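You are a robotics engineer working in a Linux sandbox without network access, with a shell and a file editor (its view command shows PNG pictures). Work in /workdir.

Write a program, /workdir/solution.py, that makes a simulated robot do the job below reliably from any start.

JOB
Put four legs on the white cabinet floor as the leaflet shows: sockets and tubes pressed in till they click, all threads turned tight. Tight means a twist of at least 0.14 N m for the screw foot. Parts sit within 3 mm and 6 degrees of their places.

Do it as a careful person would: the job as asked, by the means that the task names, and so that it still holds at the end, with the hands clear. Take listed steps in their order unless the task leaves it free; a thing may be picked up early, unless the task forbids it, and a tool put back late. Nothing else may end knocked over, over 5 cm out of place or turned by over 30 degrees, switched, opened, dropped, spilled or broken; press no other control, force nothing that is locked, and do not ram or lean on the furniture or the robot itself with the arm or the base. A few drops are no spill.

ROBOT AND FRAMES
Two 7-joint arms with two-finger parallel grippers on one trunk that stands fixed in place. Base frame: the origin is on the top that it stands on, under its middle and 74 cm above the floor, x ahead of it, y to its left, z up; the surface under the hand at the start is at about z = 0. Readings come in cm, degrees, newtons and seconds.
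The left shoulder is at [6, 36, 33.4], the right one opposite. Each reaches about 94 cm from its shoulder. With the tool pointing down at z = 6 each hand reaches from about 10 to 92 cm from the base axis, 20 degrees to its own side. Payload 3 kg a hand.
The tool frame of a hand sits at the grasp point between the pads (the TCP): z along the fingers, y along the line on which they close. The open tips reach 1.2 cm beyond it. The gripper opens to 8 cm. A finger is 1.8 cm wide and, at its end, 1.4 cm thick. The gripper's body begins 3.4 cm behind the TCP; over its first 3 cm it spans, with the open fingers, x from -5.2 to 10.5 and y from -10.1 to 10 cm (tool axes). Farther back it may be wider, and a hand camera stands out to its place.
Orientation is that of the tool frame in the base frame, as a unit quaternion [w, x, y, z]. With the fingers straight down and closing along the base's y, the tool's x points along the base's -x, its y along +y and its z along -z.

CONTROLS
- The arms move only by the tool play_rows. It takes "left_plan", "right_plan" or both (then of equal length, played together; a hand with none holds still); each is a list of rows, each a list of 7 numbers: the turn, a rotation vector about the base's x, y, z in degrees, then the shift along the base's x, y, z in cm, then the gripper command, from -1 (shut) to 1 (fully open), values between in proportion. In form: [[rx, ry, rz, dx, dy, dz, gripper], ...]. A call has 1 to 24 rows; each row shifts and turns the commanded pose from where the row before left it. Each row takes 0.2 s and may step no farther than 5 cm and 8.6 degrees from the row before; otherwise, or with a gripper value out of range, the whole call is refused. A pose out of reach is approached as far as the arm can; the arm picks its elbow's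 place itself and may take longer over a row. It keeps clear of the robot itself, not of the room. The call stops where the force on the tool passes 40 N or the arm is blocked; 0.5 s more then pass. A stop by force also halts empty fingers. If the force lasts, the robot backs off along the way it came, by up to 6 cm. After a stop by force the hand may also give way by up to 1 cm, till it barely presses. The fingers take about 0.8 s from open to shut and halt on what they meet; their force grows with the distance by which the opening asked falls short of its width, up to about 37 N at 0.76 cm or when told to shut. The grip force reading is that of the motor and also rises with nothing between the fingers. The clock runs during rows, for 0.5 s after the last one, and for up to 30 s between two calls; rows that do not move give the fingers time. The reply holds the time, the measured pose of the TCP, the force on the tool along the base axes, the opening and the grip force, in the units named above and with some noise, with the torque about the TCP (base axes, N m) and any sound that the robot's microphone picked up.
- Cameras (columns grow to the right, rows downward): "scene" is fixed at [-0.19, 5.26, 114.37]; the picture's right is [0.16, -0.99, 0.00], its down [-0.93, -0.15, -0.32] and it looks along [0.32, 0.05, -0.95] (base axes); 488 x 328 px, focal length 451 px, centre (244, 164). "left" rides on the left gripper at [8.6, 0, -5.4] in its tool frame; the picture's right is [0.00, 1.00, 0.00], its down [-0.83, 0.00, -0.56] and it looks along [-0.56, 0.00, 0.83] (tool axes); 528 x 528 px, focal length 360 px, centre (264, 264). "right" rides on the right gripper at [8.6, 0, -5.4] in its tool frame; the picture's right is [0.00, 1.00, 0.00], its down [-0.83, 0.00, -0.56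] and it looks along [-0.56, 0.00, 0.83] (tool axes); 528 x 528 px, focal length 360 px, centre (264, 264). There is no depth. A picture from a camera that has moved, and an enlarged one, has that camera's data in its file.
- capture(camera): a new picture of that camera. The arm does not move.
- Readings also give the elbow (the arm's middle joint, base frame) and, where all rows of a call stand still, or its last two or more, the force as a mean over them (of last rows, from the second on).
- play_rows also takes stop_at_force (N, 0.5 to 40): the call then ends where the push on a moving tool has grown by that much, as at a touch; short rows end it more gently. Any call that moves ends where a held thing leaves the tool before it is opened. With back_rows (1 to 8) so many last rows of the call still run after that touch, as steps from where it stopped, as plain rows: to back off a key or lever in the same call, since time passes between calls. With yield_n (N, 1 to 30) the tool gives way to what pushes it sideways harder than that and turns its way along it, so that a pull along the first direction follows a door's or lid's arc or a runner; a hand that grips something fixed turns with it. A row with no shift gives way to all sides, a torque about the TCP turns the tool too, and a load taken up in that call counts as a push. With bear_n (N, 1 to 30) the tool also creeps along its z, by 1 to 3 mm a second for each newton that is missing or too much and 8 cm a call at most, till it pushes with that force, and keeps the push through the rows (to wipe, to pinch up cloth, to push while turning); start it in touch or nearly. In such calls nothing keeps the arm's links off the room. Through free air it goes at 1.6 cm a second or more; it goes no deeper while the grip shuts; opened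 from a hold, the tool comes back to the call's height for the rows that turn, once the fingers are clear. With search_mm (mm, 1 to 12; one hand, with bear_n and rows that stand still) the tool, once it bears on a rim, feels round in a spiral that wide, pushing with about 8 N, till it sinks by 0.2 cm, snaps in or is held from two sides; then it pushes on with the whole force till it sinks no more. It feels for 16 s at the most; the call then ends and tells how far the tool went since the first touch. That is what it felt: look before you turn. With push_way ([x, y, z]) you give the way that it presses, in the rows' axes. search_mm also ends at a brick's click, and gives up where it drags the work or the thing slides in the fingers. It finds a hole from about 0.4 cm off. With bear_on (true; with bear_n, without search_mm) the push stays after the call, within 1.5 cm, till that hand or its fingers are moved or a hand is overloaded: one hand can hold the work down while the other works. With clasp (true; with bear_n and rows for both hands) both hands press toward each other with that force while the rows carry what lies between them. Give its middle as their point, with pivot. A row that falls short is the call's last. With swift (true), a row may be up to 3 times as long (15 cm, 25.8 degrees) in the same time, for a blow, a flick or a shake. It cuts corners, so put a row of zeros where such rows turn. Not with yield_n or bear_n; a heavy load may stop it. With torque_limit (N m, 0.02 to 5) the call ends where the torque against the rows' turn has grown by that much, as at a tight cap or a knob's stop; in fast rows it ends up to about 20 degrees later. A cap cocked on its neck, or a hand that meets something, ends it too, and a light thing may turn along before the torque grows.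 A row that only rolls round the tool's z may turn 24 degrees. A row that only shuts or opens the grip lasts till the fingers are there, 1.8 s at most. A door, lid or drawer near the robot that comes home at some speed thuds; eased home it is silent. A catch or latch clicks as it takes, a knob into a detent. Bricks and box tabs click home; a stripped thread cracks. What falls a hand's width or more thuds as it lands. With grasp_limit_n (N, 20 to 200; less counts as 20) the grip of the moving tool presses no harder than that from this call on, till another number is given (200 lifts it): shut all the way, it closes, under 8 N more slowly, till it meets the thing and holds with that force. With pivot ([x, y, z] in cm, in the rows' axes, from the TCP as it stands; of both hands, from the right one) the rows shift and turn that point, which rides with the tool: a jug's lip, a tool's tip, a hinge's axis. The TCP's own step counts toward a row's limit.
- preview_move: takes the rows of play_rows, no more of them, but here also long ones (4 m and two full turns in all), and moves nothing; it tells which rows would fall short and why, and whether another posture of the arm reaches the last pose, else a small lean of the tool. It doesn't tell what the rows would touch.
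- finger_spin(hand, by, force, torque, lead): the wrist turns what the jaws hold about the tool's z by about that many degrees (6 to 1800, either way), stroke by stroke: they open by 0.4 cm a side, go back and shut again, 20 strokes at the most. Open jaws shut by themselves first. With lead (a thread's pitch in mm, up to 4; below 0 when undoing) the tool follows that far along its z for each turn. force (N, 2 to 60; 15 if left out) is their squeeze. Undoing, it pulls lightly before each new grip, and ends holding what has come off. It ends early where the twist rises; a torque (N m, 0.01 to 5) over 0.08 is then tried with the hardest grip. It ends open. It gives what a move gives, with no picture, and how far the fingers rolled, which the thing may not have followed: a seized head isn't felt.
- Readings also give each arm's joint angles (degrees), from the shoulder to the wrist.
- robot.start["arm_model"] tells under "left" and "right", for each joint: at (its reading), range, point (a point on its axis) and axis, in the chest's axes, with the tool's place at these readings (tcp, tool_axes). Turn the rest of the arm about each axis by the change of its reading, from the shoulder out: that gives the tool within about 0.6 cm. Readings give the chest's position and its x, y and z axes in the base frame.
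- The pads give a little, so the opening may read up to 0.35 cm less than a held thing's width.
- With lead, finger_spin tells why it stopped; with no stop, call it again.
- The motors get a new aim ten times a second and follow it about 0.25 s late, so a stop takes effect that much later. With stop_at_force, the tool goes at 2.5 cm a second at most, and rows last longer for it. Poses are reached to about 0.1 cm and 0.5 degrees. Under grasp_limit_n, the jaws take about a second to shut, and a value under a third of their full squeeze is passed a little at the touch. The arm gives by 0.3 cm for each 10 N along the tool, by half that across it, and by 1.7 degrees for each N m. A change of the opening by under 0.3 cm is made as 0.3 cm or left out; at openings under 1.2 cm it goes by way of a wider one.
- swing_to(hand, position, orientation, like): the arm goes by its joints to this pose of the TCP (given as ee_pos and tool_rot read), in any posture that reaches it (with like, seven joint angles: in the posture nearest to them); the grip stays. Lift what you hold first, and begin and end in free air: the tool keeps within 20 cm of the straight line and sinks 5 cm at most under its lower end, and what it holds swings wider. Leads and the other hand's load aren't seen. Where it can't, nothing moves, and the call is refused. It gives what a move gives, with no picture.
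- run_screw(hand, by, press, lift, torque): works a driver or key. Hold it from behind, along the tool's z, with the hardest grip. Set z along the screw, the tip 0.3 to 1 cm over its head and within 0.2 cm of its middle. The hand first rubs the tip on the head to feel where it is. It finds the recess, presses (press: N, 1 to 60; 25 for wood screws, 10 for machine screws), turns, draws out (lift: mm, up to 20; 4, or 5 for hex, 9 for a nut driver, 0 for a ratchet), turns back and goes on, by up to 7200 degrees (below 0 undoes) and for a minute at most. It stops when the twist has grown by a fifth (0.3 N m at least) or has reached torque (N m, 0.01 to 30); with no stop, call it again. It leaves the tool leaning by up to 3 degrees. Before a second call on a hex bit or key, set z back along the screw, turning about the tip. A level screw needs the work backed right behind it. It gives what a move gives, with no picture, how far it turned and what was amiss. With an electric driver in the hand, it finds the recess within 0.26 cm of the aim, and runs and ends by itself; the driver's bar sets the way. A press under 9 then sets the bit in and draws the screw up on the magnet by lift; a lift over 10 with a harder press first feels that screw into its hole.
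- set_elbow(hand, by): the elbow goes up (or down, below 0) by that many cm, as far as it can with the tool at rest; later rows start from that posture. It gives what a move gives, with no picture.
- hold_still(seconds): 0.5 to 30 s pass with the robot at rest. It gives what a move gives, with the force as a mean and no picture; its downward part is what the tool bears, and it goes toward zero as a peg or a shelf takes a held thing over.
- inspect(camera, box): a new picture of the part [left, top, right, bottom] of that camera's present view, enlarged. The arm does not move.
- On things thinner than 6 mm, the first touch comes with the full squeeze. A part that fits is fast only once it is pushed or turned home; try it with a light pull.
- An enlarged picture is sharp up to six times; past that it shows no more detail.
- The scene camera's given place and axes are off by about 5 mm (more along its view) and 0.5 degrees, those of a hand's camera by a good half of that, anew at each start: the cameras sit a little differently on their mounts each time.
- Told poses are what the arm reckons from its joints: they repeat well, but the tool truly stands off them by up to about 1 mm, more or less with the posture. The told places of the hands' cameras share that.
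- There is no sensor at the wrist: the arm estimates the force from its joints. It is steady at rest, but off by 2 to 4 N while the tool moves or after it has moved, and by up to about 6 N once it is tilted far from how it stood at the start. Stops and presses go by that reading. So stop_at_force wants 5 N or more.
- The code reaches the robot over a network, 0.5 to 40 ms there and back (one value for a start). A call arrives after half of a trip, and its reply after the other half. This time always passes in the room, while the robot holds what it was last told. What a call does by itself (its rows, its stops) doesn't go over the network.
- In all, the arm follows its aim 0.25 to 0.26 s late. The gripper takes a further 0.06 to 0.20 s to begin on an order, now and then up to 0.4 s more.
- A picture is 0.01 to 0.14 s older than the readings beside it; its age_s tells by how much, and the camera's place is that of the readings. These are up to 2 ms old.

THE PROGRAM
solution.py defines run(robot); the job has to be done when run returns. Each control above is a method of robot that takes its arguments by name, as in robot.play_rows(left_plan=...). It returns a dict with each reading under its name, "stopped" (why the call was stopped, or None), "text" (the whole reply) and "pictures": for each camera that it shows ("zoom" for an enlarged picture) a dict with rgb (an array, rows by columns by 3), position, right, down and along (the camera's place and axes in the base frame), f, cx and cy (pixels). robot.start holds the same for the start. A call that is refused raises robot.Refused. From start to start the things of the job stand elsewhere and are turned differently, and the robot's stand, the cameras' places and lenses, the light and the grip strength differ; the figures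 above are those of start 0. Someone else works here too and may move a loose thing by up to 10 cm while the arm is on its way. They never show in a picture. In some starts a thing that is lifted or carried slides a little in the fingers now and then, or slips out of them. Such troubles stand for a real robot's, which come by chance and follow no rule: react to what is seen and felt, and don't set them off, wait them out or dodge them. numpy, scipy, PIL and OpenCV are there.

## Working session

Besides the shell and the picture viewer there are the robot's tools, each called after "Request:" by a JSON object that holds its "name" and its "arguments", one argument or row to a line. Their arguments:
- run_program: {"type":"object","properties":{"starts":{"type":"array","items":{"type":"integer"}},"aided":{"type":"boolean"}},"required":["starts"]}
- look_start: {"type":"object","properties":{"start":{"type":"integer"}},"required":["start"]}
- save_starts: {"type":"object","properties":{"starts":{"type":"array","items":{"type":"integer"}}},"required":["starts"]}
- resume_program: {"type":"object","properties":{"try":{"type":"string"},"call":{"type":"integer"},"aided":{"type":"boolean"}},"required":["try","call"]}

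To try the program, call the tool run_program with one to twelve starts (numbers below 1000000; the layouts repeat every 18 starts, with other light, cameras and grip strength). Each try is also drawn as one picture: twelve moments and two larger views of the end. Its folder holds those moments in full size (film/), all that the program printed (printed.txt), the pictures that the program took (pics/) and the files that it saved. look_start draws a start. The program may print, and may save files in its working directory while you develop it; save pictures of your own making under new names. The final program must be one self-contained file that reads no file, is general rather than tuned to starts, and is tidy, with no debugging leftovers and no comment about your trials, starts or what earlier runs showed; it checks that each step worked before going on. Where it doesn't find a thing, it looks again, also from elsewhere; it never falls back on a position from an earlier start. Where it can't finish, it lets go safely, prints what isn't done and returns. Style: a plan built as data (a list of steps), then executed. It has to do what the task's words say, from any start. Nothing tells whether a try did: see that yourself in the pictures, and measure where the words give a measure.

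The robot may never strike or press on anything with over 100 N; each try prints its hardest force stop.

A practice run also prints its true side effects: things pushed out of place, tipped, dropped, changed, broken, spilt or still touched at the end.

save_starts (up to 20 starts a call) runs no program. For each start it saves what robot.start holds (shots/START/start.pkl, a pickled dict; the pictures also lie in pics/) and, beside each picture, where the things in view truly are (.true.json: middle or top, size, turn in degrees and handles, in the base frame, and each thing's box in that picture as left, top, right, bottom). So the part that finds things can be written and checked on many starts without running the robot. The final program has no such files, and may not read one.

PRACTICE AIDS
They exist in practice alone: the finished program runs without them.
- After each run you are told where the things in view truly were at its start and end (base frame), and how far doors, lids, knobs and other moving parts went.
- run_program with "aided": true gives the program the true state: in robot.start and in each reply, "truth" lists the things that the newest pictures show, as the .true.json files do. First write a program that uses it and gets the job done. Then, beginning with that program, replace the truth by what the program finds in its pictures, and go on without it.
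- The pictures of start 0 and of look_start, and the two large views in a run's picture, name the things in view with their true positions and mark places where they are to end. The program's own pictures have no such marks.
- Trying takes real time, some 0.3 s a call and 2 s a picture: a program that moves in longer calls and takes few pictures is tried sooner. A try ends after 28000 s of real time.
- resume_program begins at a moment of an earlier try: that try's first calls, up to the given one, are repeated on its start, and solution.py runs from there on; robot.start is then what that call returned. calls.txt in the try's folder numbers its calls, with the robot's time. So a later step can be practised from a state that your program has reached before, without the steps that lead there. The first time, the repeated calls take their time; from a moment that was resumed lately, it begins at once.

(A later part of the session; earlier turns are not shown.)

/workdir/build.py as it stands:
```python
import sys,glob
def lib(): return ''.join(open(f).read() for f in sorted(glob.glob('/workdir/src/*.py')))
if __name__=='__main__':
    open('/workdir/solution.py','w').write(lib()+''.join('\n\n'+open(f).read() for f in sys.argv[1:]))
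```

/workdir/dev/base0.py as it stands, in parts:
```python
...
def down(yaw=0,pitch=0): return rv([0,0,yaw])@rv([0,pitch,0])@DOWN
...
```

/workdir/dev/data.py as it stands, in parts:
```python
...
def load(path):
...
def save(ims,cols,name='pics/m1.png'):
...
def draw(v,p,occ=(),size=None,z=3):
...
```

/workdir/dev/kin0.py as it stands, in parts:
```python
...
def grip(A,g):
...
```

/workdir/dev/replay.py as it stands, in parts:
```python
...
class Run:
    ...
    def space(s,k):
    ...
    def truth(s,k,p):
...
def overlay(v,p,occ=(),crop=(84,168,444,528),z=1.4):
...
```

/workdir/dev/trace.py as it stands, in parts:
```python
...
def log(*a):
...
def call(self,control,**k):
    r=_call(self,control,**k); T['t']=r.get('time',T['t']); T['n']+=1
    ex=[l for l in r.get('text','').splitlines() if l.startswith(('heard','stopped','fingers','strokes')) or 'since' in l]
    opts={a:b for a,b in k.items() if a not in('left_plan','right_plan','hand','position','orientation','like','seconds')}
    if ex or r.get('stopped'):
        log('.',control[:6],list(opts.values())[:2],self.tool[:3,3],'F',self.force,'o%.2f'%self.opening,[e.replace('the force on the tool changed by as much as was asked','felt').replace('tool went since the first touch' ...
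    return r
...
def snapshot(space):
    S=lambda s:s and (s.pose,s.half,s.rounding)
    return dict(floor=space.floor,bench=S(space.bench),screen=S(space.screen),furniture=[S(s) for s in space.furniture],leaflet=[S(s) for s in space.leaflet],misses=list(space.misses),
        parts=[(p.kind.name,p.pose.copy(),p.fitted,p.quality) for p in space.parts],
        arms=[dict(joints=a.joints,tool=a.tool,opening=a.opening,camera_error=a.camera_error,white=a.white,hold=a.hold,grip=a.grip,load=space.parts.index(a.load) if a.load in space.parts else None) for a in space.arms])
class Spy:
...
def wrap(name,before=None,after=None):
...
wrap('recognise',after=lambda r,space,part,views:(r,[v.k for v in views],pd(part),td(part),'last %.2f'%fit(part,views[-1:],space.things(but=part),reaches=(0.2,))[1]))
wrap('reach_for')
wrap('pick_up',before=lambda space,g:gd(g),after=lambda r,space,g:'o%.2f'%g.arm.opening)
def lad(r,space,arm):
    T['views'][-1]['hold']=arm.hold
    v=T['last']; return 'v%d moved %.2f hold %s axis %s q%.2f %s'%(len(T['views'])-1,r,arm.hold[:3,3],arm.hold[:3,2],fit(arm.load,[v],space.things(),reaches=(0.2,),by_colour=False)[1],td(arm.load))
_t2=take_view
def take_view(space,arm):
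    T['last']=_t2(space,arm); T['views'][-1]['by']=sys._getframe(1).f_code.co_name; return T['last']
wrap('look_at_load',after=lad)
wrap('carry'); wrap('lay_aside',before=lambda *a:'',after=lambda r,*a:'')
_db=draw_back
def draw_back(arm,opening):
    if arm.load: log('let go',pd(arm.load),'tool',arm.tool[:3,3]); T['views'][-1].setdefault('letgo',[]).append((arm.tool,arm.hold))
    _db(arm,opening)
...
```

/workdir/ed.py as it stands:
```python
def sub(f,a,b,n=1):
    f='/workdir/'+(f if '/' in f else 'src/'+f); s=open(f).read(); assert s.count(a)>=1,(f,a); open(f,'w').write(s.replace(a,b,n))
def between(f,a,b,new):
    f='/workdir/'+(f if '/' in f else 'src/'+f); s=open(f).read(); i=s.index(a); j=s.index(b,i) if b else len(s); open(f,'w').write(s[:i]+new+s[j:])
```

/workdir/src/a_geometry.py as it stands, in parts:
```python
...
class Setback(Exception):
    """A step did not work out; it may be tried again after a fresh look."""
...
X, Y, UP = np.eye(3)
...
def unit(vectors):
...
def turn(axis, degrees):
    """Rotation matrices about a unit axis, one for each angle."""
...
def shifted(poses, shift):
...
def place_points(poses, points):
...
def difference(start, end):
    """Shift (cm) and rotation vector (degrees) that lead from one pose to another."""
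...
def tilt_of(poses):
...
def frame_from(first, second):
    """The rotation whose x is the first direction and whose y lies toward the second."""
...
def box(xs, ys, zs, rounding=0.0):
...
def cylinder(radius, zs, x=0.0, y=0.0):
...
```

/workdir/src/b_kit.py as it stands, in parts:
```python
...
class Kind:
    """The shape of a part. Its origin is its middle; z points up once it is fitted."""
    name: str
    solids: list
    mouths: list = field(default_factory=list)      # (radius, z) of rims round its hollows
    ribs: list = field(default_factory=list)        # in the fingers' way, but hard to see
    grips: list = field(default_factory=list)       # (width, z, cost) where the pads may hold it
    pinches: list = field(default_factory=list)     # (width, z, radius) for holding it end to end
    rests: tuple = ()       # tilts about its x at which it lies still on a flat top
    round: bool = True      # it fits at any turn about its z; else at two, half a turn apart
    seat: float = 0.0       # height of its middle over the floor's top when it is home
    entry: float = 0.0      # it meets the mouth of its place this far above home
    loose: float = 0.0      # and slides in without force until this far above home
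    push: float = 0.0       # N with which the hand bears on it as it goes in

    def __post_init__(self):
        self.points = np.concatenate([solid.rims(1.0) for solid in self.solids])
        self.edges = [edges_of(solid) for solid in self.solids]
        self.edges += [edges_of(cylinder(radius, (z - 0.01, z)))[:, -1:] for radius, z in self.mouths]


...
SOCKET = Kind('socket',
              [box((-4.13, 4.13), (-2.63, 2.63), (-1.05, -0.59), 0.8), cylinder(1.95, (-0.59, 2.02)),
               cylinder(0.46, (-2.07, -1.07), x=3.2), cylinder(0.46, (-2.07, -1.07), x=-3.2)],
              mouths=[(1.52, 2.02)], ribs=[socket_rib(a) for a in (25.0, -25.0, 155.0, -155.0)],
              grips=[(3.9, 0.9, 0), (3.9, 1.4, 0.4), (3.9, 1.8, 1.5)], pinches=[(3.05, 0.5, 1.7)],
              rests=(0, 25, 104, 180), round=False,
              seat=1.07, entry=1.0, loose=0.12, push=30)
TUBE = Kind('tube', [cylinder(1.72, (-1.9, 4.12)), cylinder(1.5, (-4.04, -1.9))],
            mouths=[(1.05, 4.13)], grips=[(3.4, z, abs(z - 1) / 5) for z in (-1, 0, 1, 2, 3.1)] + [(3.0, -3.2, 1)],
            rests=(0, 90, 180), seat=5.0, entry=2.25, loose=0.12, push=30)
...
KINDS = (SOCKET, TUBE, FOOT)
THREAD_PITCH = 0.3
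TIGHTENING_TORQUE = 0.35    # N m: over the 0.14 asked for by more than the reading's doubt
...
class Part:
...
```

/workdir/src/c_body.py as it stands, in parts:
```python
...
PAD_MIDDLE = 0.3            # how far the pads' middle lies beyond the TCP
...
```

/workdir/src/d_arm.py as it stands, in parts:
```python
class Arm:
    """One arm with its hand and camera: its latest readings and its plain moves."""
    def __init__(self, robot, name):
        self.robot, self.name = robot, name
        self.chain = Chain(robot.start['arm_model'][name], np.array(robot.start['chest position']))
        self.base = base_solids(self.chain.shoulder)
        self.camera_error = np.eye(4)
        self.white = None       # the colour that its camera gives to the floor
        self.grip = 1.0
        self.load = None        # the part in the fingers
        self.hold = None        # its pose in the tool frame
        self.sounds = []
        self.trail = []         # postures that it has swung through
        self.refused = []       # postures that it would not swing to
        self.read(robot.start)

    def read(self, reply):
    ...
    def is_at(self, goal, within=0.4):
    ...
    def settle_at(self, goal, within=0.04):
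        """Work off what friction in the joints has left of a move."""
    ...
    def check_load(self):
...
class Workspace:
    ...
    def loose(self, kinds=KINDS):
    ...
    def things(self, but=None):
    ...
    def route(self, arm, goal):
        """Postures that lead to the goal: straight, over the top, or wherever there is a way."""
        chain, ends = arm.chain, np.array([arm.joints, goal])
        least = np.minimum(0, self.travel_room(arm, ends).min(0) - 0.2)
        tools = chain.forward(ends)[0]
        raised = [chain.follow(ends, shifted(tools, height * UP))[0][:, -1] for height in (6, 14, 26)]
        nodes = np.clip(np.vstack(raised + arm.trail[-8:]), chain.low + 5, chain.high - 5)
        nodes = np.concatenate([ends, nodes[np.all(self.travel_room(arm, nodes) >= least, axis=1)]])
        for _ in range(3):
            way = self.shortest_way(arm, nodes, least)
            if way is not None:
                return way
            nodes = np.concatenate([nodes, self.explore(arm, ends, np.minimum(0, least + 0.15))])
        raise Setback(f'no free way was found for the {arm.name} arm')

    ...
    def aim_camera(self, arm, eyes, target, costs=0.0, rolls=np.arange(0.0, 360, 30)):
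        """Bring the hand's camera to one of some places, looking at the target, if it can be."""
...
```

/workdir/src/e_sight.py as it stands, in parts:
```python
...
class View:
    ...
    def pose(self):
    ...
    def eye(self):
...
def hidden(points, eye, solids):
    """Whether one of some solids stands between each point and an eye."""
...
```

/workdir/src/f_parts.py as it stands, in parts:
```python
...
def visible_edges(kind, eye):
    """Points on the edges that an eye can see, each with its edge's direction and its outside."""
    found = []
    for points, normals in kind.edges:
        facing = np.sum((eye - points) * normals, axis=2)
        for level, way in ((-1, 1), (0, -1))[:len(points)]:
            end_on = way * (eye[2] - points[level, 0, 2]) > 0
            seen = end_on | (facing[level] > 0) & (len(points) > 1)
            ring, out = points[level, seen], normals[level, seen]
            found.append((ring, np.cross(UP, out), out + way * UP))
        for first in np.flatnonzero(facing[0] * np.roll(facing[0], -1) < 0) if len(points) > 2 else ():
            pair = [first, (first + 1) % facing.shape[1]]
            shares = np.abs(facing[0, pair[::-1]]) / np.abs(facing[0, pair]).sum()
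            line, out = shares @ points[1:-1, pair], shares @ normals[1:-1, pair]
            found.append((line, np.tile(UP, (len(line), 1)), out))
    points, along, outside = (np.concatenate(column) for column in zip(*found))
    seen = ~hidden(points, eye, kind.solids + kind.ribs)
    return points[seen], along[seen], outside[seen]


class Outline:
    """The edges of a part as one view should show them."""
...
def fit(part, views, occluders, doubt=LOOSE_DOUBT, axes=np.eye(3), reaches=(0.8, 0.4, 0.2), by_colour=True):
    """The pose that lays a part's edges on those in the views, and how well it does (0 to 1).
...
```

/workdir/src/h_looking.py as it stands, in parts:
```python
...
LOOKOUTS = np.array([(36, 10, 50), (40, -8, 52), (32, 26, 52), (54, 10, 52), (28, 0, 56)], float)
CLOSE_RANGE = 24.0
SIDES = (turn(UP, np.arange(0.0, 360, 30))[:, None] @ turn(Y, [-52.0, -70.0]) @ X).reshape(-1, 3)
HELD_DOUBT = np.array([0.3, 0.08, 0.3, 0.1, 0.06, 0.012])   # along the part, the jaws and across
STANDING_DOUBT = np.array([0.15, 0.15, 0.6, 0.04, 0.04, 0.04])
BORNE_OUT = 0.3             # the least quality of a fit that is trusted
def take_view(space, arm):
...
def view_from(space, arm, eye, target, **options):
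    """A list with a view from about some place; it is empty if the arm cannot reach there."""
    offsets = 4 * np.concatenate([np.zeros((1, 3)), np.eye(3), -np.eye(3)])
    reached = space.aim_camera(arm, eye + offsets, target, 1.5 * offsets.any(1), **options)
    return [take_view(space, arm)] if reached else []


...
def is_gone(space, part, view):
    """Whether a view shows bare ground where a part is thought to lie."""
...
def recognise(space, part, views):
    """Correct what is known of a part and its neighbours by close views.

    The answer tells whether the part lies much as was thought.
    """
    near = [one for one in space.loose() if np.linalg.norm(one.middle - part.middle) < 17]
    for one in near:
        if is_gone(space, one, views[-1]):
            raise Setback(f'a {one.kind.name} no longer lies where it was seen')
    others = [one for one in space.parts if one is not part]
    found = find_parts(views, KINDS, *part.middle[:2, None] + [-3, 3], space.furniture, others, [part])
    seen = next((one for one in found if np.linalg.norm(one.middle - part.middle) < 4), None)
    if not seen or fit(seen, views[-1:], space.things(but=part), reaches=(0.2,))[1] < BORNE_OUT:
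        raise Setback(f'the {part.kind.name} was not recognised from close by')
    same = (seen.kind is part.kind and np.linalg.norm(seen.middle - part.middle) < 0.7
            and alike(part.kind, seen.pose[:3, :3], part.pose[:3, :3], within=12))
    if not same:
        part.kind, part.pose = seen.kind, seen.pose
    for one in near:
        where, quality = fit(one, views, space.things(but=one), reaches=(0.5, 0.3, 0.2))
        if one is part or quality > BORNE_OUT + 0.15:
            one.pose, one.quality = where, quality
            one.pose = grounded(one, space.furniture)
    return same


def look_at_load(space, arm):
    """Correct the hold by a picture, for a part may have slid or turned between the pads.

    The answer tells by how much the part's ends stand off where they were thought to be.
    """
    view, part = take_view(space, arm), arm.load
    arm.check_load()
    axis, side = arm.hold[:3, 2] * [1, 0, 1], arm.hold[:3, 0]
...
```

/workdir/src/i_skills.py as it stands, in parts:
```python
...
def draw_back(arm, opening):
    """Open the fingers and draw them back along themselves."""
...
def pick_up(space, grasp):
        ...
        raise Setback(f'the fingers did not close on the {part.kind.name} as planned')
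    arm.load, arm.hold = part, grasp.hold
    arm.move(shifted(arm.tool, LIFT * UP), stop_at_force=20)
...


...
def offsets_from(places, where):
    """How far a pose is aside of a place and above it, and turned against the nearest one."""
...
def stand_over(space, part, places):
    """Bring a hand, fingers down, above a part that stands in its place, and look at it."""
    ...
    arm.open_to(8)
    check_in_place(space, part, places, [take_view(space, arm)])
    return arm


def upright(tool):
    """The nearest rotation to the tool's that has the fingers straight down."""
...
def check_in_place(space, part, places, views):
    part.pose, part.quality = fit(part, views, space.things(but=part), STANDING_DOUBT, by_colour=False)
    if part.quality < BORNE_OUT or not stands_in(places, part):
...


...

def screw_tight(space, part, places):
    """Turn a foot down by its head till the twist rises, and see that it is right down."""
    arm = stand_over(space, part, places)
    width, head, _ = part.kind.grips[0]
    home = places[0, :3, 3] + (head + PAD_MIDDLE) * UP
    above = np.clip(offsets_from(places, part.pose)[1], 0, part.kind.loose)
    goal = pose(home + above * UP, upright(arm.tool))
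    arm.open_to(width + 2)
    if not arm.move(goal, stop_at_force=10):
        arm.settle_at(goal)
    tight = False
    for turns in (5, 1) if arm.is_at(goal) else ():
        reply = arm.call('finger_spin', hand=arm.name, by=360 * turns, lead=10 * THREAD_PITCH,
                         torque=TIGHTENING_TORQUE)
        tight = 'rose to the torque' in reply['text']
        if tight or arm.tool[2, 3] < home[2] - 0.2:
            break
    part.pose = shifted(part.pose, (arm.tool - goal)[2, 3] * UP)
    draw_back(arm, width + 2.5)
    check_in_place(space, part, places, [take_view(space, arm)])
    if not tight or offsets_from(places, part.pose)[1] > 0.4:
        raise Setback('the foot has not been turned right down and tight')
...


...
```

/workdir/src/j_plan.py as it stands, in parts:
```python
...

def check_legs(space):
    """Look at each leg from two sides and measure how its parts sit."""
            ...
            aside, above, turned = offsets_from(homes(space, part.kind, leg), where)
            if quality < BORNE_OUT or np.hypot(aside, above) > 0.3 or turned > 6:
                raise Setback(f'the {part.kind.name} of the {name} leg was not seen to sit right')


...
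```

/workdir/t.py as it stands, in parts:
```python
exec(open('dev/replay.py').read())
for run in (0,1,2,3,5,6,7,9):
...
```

```bash
cd /workdir && cat > /tmp/e4.py <<'E'
from ed import *
sub('b_kit.py',"""    ribs: list""","""    bore: float = 0.0       # radius of a hole right through it
    ribs: list""")
between('b_kit.py',"TUBE = Kind(","KINDS =",'''TUBE = Kind('tube', [cylinder(1.72, (-1.92, 4.05)), cylinder(1.5, (-4.04, -1.92))],
            mouths=[(1.08, 4.06), (1.08, -4.0)], bore=1.08,
            grips=[(3.4, z, abs(z - 1) / 5) for z in (-1, 0, 1, 2, 3.1)] + [(3.0, -3.2, 1)],
            rests=(0, 90, 180), seat=5.0, entry=2.25, loose=0.12, push=30)
FOOT = Kind('foot', [cylinder(2.52, (0.86, 2.25)), cylinder(1.02, (-2.21, 0.86))],
            mouths=[(2.0, 2.26)], grips=[(5.1, 1.5, 0), (2.0, -0.7, 0.3), (2.0, -1.4, 0.8)],
            rests=(0, 64, 90, 180), seat=8.42, entry=3.0, loose=1.2, push=9)
''')
sub('b_kit.py',"box((-4.13, 4.13), (-2.63, 2.63), (-1.05, -0.59), 0.8), cylinder(1.95, (-0.59, 2.02))","box((-4.16, 4.16), (-2.65, 2.65), (-1.05, -0.59), 0.8), cylinder(1.95, (-0.59, 2.0))")
sub('b_kit.py',"mouths=[(1.52, 2.02)]","mouths=[(1.5, 2.0)]")
sub('f_parts.py','''    seen = ~hidden(points, eye, kind.solids + kind.ribs)
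''','''    seen = ~hidden(points, eye, kind.solids + kind.ribs)
    if kind.bore and eye[2] > (top := kind.mouths[0][1]):
        at_top = points + (eye - points) * (top - points[:, 2:]) / (eye[2] - points[:, 2:])
        seen |= np.linalg.norm([points[:, :2], at_top[:, :2]], axis=2).max(0) < kind.bore + 0.01
''')
between('h_looking.py','def look_at_load',None,'''def slid_poses(arm, axes):
    """Poses that a load may have slid or rolled to between the pads."""
    spins = [0.0] if arm.load.kind.round else [0.0, 25, -25, 50, -50]
    for along, across, pivot, spin in itertools.product(*[(0, -1, 1)] * 3, spins):
        turned = pose(rotation=turn(Y, 15.0 * pivot)) @ arm.gripped @ pose(rotation=turn(UP, spin))
        yield shifted(arm.tool @ turned, axes @ [along, 0, across])


def look_at_load(space, arm):
    """Correct the hold by a picture, for a part may have slid or turned between the pads.

    The answer tells by how much the part's ends stand off where they were thought to be.
    """
    view, part, occluders = take_view(space, arm), arm.load, space.things()
    arm.check_load()
    axes = arm.tool[:3, :3] @ frame_from(arm.gripped[:3, 2] * [1, 0, 1] + 1e-3 * X, Y)

    def fit_from(start, doubt, reaches):
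        return fit(Part(part.kind, start), [view], occluders, doubt, axes, reaches, by_colour=False)

    def best_of(fits, count):
        return sorted(fits, key=lambda found: -found[1])[:count]

    where, quality = fit_from(arm.tool @ arm.gripped, HELD_DOUBT, (0.4, 0.2))
    slid = False
    if quality < 0.85:
        rough = best_of((fit_from(start, SLID_DOUBT, (0.8,)) for start in slid_poses(arm, axes)), 5)
        [rival] = best_of((fit_from(start, SLID_DOUBT, (0.4, 0.2)) for start, _ in rough), 1)
        if slid := rival[1] > quality + 0.17:
            where, quality = rival
    if quality < BORNE_OUT:
        raise Setback(f'the {part.kind.name} was not recognised in the fingers')
    # The jaws centre what they hold, and short of a slide the grasp tells as much as the picture.
    shift, rotation = difference(arm.gripped, np.linalg.inv(arm.tool) @ where)
    share = 1 if slid else 0.6
    turned = Rotation.from_rotvec(share * rotation, degrees=True).as_matrix() @ arm.gripped[:3, :3]
    hold = pose(arm.gripped[:3, 3] + share * shift * [1, 0, 1], turned)
    moved = np.linalg.norm(place_points(hold - arm.hold, part.kind.points), axis=1).max()
    part.pose, arm.hold, arm.gripped = arm.tool @ hold, hold, hold if slid else arm.gripped
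    return moved
''')
between('h_looking.py','HELD_DOUBT =','STANDING_DOUBT','''# Doubts of a load's pose, along and about its axis, the jaws' line and the line across both.
HELD_DOUBT = np.array([0.15, 0.1, 0.15, 0.04, 0.02, 0.012])
SLID_DOUBT = np.array([0.4, 0.1, 0.4, 0.15, 0.08, 0.012])
''')
sub('d_arm.py',"""        self.hold = None        # its pose in the tool frame
""","""        self.hold = None        # its pose in the tool frame
        self.gripped = None     # the same as it was grasped, or as it was after its last slide
""")
sub('i_skills.py',"arm.load, arm.hold = part, grasp.hold","arm.load, arm.hold, arm.gripped = part, grasp.hold, grasp.hold")
sub('dev/trace.py',"hold=a.hold,grip","hold=a.hold,gripped=a.gripped,grip")
sub('dev/replay.py',"        return w\n    def view","        for a,e in zip(w.arms,st['arms']): a.gripped=e.get('gripped',e['hold'])\n        return w\n    def view")
E
python /tmp/e4.py; cat > t_held.py <<'E'
exec(open('dev/replay.py').read())
rng=np.random.default_rng(0); mode=sys.argv[1]; res={k.name:[] for k in KINDS}; t0=time.time(); n=0
for run in sys.argv[2:]:
    r=Run(run); grip=None
    for k,e in enumerate(r.views):
        if 'hold' not in e: grip=None; continue
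        first=grip is None
        if mode=='slide' and not first: continue
        w,v=r.view(k); a=v.arm; p=a.load; t=r.truth(k,p); take_view=lambda *x:v
        if first: grip=a.hold
        a.gripped=grip; before=a.tool@grip
        if mode=='slide':
            if t['tilt']>3 or np.linalg.norm(before[:3,3]-t['centre'])>.3: continue
            d=rng.normal(size=3)*[1,0,1]; d=unit(d)*rng.uniform(.3,1.3)
            a.gripped=a.hold=shifted(pose(rotation=turn(Y,rng.uniform(-12,12)))@grip@pose(rotation=turn(UP,rng.uniform(-40,40)*(p.kind is SOCKET))),d)
        n+=1
        try: look_at_load(w,a)
        except Setback: print(run,k,p.kind.name,'lost'); continue
        slid=a.gripped is a.hold
        if mode!='slide': grip=a.gripped
        err=p.middle-t['centre']; e0=before[:3,3]-t['centre']; dt=abs(tilt_of(p.pose)-t['tilt'])
        yaw=(np.degrees(np.arctan2(p.pose[1,0],p.pose[0,0]))-t['yaw'])%180-90 if p.kind is SOCKET and t['tilt']<20 else 0
        res[p.kind.name].append([np.hypot(*err[:2]),abs(err[2]),dt,np.hypot(*e0[:2]),abs(e0[2]),abs(tilt_of(before)-t['tilt'])])
        if (slid and mode!='slide') or np.linalg.norm(err)>0.38 or dt>5 or abs(yaw)>4: print(run[-2:],k,p.kind.name,'p%d'%np.degrees(np.arctan2(grip[0,2],-grip[2,2])),'slid' if slid else '',err,'tilt %.0f/%d yaw %.0f'%(tilt_of(p.pose),t['tilt'],yaw),flush=True)
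for k,x in res.items(): print(k,len(x),'median',np.median(x,0),'90%',np.percentile(x,90,0))
print((time.time()-t0)/n)
E
export OMP_NUM_THREADS=1; R="024_start0 024_start1 024_start2 024_start3 024_start5 024_start6 024_start7 024_start9"; timeout 570 python t_held.py plain $R > /tmp/d1.txt 2>&1 & timeout 570 python t_held.py slide $R > /tmp/d2.txt 2>&1; wait; cat /tmp/d1.txt; echo; cat /tmp/d2.txt
```

```text
t0 50 tube p76 slid [-0.   -0.02  0.02] tilt 2/2 yaw 0
t1 48 socket p35 slid [-0.07 -0.06  0.03] tilt 6/5 yaw 1
t1 53 socket p42 slid [-0.03 -0.03  0.14] tilt 2/0 yaw 1
t1 87 tube p62 slid [ 0.01  0.07 -0.14] tilt 2/2 yaw 0
t2 45 tube p-87 slid [ 0.06 -0.02  0.05] tilt 87/87 yaw 0
t3 122 foot p8 slid [ 0.09 -0.02  0.06] tilt 1/0 yaw 0
t6 62 tube p47 slid [-0.25  0.69 -0.19] tilt 13/2 yaw 0
t6 63 tube p61 slid [-0.01 -0.19 -0.06] tilt 17/16 yaw 0
t6 94 foot p7 slid [-0.05 -0.03  0.14] tilt 2/0 yaw 0
socket 78 median [0.07 0.06 0.53 0.09 0.06 0.69] 90% [0.17 0.15 1.4  0.23 0.2  1.53]
tube 76 median [0.07 0.04 0.55 0.08 0.06 0.81] 90% [0.14 0.1  0.96 0.18 0.12 1.8 ]
foot 106 median [0.08 0.04 0.78 0.08 0.05 0.85] 90% [0.14 0.08 1.66 0.16 0.11 1.96]
0.25272828890727117

t0 35 socket p59 slid [ 0.02 -0.01 -0.3 ] tilt 7/1 yaw -0
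t0 66 foot p0 slid [-0.45 -0.17  0.54] tilt 1/0 yaw 0
t5 66 tube p0  [-0.11  0.07  0.37] tilt 4/1 yaw 0
t5 161 foot p14 slid [ 0.53  0.07 -0.27] tilt 16/2 yaw 0
socket 32 median [0.09 0.05 0.6  0.08 0.05 0.75] 90% [0.14 0.13 0.96 0.14 0.2  1.68]
tube 28 median [0.08 0.06 0.34 0.08 0.06 0.87] 90% [0.19 0.22 1.76 0.15 0.13 1.77]
foot 27 median [0.08 0.05 0.76 0.09 0.07 0.84] 90% [0.24 0.24 1.64 0.15 0.11 1.9 ]
0.6819090870605118
```

```bash
cd /workdir && cat > t.py <<'E'
exec(open('dev/replay.py').read())
ims=[]
for name,k in (('024_start6',62),('024_start1',87),('024_start0',45)):
    r=Run(name); w,v=r.view(k); a=v.arm; take_view=lambda *x:v
    t=r.truth(k,a.load); P=pose(t['centre']); P,q=fit(Part(TUBE,P),[v],w.things(),np.array([.07]*3+[.02]*3),reaches=(0.3,0.2),by_colour=False)
    ims.append(overlay(v,Part(TUBE,P),w.things(),crop=(154,268,374,488),z=2)); print(q,fit(Part(TUBE,a.tool@a.hold),[v],w.things(),HELD_DOUBT,reaches=(0.4,0.2),by_colour=False)[1])
    look_at_load(w,a); ims.append(overlay(v,a.load,w.things(),crop=(154,268,374,488),z=2)); print('  ',fit(a.load,[v],w.things(),HELD_DOUBT,reaches=(0.2,),by_colour=False)[1])
save(ims[::2]+ims[1::2],3)
E
python t.py
```

```text
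Traceback (most recent call last):
  File "/workdir/t.py", line 6, in <module>
    ims.append(overlay(v,Part(TUBE,P),w.things(),crop=(154,268,374,488),z=2)); print(q,fit(Part(TUBE,a.tool@a.hold),[v],w.things(),HELD_DOUBT,reaches=(0.4,0.2),by_colour=False)[1])
               ~~~~~~~^^^^^^^^^^^^^^^^^^^^^^^^^^^^^^^^^^^^^^^^^^^^^^^^^^^^^^
  File "<string>", line 24, in overlay
cv2.error: OpenCV(4.12.0) /io/opencv/modules/imgproc/src/imgwarp.cpp:2729: error: (-215:Assertion failed) (M0.type() == CV_32F || M0.type() == CV_64F) && M0.rows == 2 && M0.cols == 3 in function 'warpAffine'
```

View /workdir/pics/m1.png

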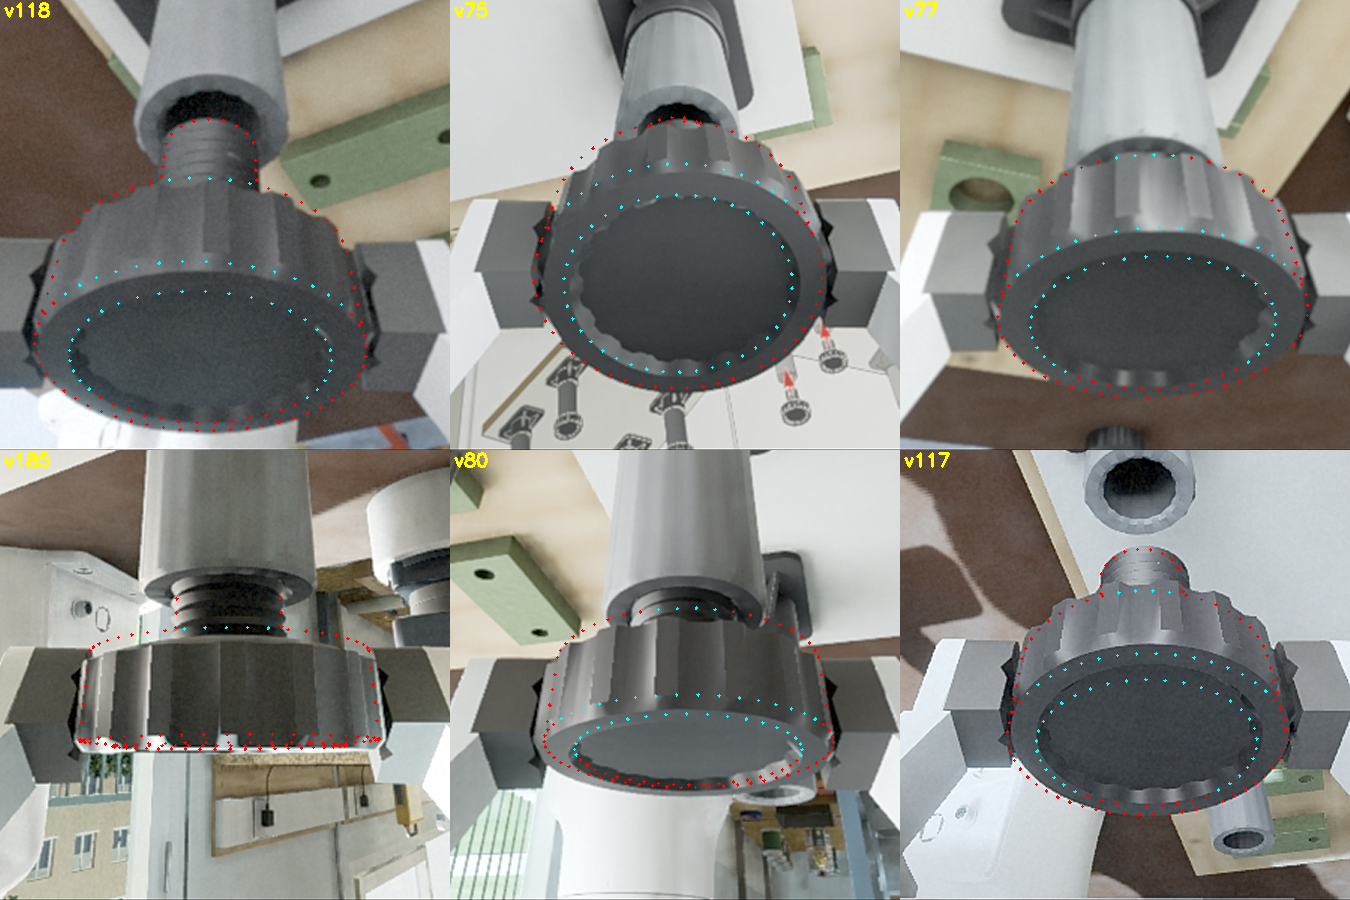

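```bash
cd /workdir && sed -i 's/z=2)/z=1.6)/g' t.py && python t.py
```

```text
0.33730128901546524 0.36988828236463317
   0.7829694788832214
0.8790031631266026 0.8536473613633833
   1.0883934150809331
1.025141350098994 1.0434368006387837
   1.0678517660507536
```

View /workdir/pics/m1.png

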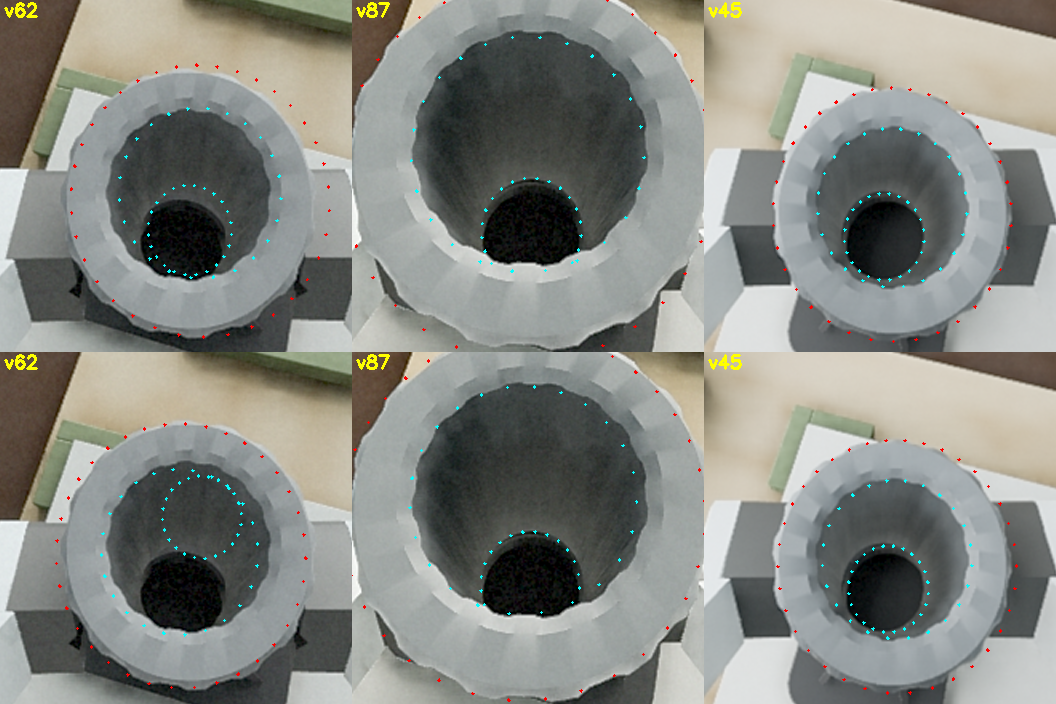

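```bash
cd /workdir && cat > /tmp/e5.py <<'E'
from ed import *
sub('b_kit.py',"(1.08, -4.0)]","(1.0, -4.0)]")
between('h_looking.py','def slid_poses','    if quality < BORNE_OUT:\n        raise Setback(f\'the {part.kind.name} was not recognised in the f','''def slid_poses(kind, where, axes):
    """Poses that a load may have slid or rolled to between the pads."""
    spins = [0.0] if kind.round else [0.0, 25, -25, 50, -50]
    for along, across, pivot, spin in itertools.product(*[(0, -0.9, 0.9)] * 2, (0.0, -14, 14), spins):
        yield pose(where[:3, 3] + axes @ [along, 0, across],
                   turn(axes[:, 1], pivot) @ where[:3, :3] @ turn(UP, spin))


def look_at_load(space, arm):
    """Correct the hold by a picture, for a part may have slid or turned between the pads.

    The answer tells by how much the part's ends stand off where they were thought to be.
    """
    view, part, occluders = take_view(space, arm), arm.load, space.things()
    arm.check_load()
    axes = arm.tool[:3, :3] @ frame_from(arm.gripped[:3, 2] * [1, 0, 1] + 1e-3 * X, Y)

    def best_fits(starts, doubt, reaches):
        fits = [fit(Part(part.kind, start), [view], occluders, doubt, axes, reaches, by_colour=False)
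                for start in starts]
        return sorted(fits, key=lambda found: -found[1])

    starts = shifted(arm.tool @ arm.gripped, 0.18 * ROUND_ABOUT @ axes.T)
    where, quality = best_fits(starts, HELD_DOUBT, (0.25, 0.2))[0]
    slid = False
    if quality < 0.9:
        rough = best_fits(slid_poses(part.kind, where, axes), SLID_DOUBT, (0.7,))
        rival = best_fits([start for start, _ in rough[:8]], SLID_DOUBT, (0.4, 0.2))[0]
        if slid := rival[1] > quality + 0.15:
            where, quality = rival
''')
sub('h_looking.py','''    offsets = 4 * np.concatenate([np.zeros((1, 3)), np.eye(3), -np.eye(3)])
    reached = space.aim_camera(arm, eye + offsets, target, 1.5 * offsets.any(1), **options)''','''    reached = space.aim_camera(arm, eye + 4 * ROUND_ABOUT, target, 1.5 * ROUND_ABOUT.any(1), **options)''')
sub('h_looking.py','CLOSE_RANGE = 24.0','ROUND_ABOUT = np.concatenate([np.zeros((1, 3)), np.eye(3), -np.eye(3)])\nCLOSE_RANGE = 24.0')
sub('h_looking.py','HELD_DOUBT = np.array([0.15, 0.1, 0.15,','HELD_DOUBT = np.array([0.1, 0.1, 0.1,')
E
python /tmp/e5.py; export OMP_NUM_THREADS=1; R="024_start0 024_start1 024_start2 024_start3 024_start5 024_start6 024_start7 024_start9"; timeout 570 python t_held.py plain $R > /tmp/d1.txt 2>&1 & timeout 570 python t_held.py slide $R > /tmp/d2.txt 2>&1; wait; cat /tmp/d1.txt; echo; cat /tmp/d2.txt
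```

```text
t0 53 tube p79 slid [ 0.05 -0.08 -0.01] tilt 5/5 yaw 0
t1 48 socket p35 slid [-0.07 -0.06  0.03] tilt 6/5 yaw 1
t1 53 socket p45 slid [-0.07 -0.04  0.03] tilt 4/0 yaw 1
t2 45 tube p-87 slid [ 0.06 -0.01  0.05] tilt 87/87 yaw 0
t3 122 foot p9 slid [ 0.17 -0.03 -0.01] tilt 1/0 yaw 0
t6 62 tube p61 slid [-0.01 -0.19 -0.22] tilt 2/2 yaw 0
t6 94 foot p8 slid [ 0.05 -0.09  0.05] tilt 1/0 yaw 0
socket 78 median [0.08 0.05 0.68 0.09 0.06 0.74] 90% [0.16 0.13 1.47 0.23 0.2  1.83]
tube 76 median [0.07 0.04 0.55 0.08 0.06 0.81] 90% [0.16 0.13 0.95 0.21 0.14 1.76]
foot 106 median [0.08 0.04 0.73 0.08 0.05 0.85] 90% [0.14 0.09 1.6  0.16 0.11 1.96]
0.302268425317911

t0 59 tube p75 slid [ 0.12 -0.4   0.11] tilt 9/1 yaw 0
t5 66 tube p0  [-0.17  0.09  0.41] tilt 4/1 yaw 0
t5 71 tube p14 slid [-0.01  0.05  0.59] tilt 2/1 yaw 0
t5 103 tube p-59  [ 1.26 -0.73  0.51] tilt 5/3 yaw 0
t9 65 tube p75 slid [ 0.65 -2.13  0.97] tilt 17/0 yaw 0
socket 32 median [0.09 0.05 0.58 0.08 0.05 0.75] 90% [0.14 0.12 0.98 0.14 0.2  1.68]
tube 28 median [0.06 0.09 0.46 0.08 0.06 0.87] 90% [0.26 0.44 2.1  0.15 0.13 1.77]
foot 27 median [0.07 0.05 0.68 0.09 0.07 0.84] 90% [0.21 0.16 1.48 0.15 0.11 1.9 ]
0.6569017267775261
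```

```bash
cd /workdir && cat > t.py <<'E'
exec(open('dev/replay.py').read())
ims=[]
for name,ks in (('024_start5',(33,34,47)),):
    r=Run(name)
    for k in ks:
        w,v=r.view(k); p=min(w.loose([SOCKET]),key=lambda p:np.linalg.norm(p.middle-[18.4,-27.4,3])); print(k,p.middle,fit(p,[v],w.things(but=p),reaches=(0.2,))[1],fit(p,[v],w.things(but=p),reaches=(0.2,),by_colour=False)[1],fit(p,[v],w.things(but=p),reaches=(0.5,0.2,))[1],v.telling.mean())
        ims.append(draw(v,p,w.things(but=p)))
        if k==34: v34=v; v.rgb=np.dstack([v.rating*127+128]*3); ims.append(draw(v,p,w.things(but=p)))
r=Run('024_start6'); w,v=r.view(48); print([(t['name'],t['centre']) for t in r.views[48]['truth'] if 'foot' in t['name']])
for p in w.loose([FOOT]):
    print(p.middle,is_gone(w,p,v))
    if is_gone(w,p,v): ims+=[draw(v,p,size=130)]; v.rgb=np.dstack([v.filling*127+128]*3); ims+=[draw(v,p,size=130)]
save(ims,3)
E
python t.py; grep -n "foot" runs/024_start6/log.txt | head -9 | cut -c1-100
```

```text
33 [ 18.55 -27.62   2.84] 0.626815679624202 0.670008534670542 0.8060271251855613 0.607438
34 [ 18.35 -27.43   2.87] 0.19249878477898325 0.370373177927235 0.7674021727548814 0.6360193
47 [ 18.4  -27.39   2.89] 0.19975719988792734 0.37903270850443377 0.7681549792326542 0.63917583
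[('screw foot', [46.7, 31.5, 3.8]), ('screw foot', [40.0, 58.4, 2.3]), ('screw foot', [37.1, -25.2, 3.7]), ('screw foot', [50.8, -28.7, 3.8])]
[39.99 58.41  2.45] False
[ 51.05 -28.82   3.69] False
[ 43.73 -19.91   3.74] True
[46.63 31.32  3.74] False
7:            foot [39.99 58.41  2.45] t180 q0.86
10:            foot [ 51.05 -28.82   3.69] t8 q0.75
11:            foot [ 43.74 -20.08   3.72] t2 q0.73
13:            foot [46.7  31.41  3.74] t4 q0.63
90: 373.6     SETBACK in recognise : a foot no longer lies where it was seen view 48 call 247
93:            foot [40.   58.38  2.41] t179 q0.82
95:            foot [ 51.03 -28.82   3.99] t7 q0.72
96:            foot [46.62 31.33  3.68] t5 q0.62
98:            foot [ 37.21 -25.36   3.71] t49 q0.49 (6.0s cpu)
```

View /workdir/pics/m1.png

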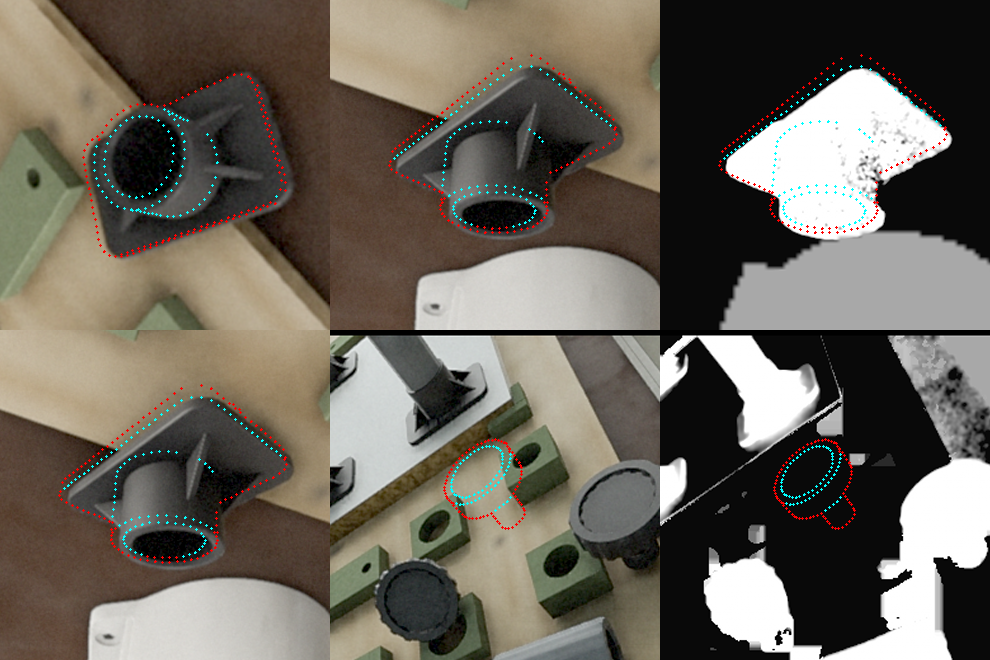

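```bash
cd /workdir && cat > /tmp/e6.py <<'E'
from ed import *
sub('h_looking.py',"views[-1:], space.things(but=part), reaches=(0.2,))[1] < BORNE_OUT","views[-1:], space.things(but=part), reaches=(0.4, 0.2))[1] < BORNE_OUT")
sub('j_plan.py',"np.hypot(aside, above) > 0.3","max(aside, abs(above)) > 0.3 + SIGHT_DOUBT")
sub('j_plan.py',"def check_legs","SIGHT_DOUBT = 0.15\n\n\ndef check_legs")
between('i_skills.py','def screw_tight','    check_in_place(space, part, places, [take_view(space, arm)])\n    if not tight','''def screw_tight(space, part, places):
    """Turn a foot down by its head till the twist rises, and see that it is right down.

    The elbow wanders as the wrist works, so the arm takes its stand anew between rounds.
    """
    width, head, _ = part.kind.grips[0]
    for _ in range(5):
        arm = stand_over(space, part, places)
        above = np.clip(offsets_from(places, part.pose)[1], 0, part.kind.loose)
        goal = pose(places[0, :3, 3] + (head + PAD_MIDDLE + above) * UP, upright(arm.tool))
        arm.open_to(width + 2)
        if not arm.move(goal, stop_at_force=10):
            arm.settle_at(goal)
        tight = arm.is_at(goal) and 'rose to the torque' in arm.call(
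            'finger_spin', hand=arm.name, by=540, lead=10 * THREAD_PITCH, torque=TIGHTENING_TORQUE)['text']
        part.pose = shifted(part.pose, np.clip((arm.tool - goal)[2, 3], -above, 0) * UP)
        draw_back(arm, width + 2.5)
        if tight:
            break
''')
sub('i_skills.py',"offsets_from(places, part.pose)[1] > 0.4:","offsets_from(places, part.pose)[1] > 0.45:")
# trace
sub('dev/trace.py',"wrap('reach_for')","""wrap('reach_for')
_mv=Arm.move
def move(self,goal,*a,**k):
    r=_mv(self,goal,*a,**k); who=sys._getframe(1).f_code.co_name
    if who=='ease': log('EASE',self.joints.round())
    elif not r and not self.is_at(goal,0.45): log('SHORT',who,self.name,difference(self.tool,goal)[0],self.joints.round())
    return r
Arm.move=move
_ot=Arm.open_to
def open_to(self,w):
    _ot(self,w)
    if w==0: log('shut o%.2f'%self.opening)
Arm.open_to=open_to""")
sub('dev/trace.py',"return 'v%d moved %.2f hold","return 'SLID '*(arm.gripped is arm.hold)+'v%d moved %.2f hold")
sub('dev/trace.py',"    if ex or r.get('stopped'):","    if control=='finger_spin': log('spin',self.name,self.joints.round(),self.tool[2,3].round(2),[l[:110] for l in r['text'].splitlines() if 'roll' in l][:1])\n    elif ex or r.get('stopped'):")
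E
python /tmp/e6.py; OMP_NUM_THREADS=1 python t_dry.py 5 && python build.py dev/trace.py
```

```text
5 20_start2 [29.  2.]
    tube [ 38. -31.  10.] left c6.5 z-3.2 s0.0 p-90 slant178 o5.2 ASIDE
    tube [  2. -23.   9.] right c15.5 z2.0 s0.5 p90 slant30 o4.4 ASIDE
    tube [16. 48.  9.] left c11.7 z3.1 s0.5 p-45 slant122 o5.3 ASIDE
    {'hops': 158, 'ease': 1, 'views': 10, 'cost': np.float64(67.4), 'screw': 'rlrr'} 86s
```

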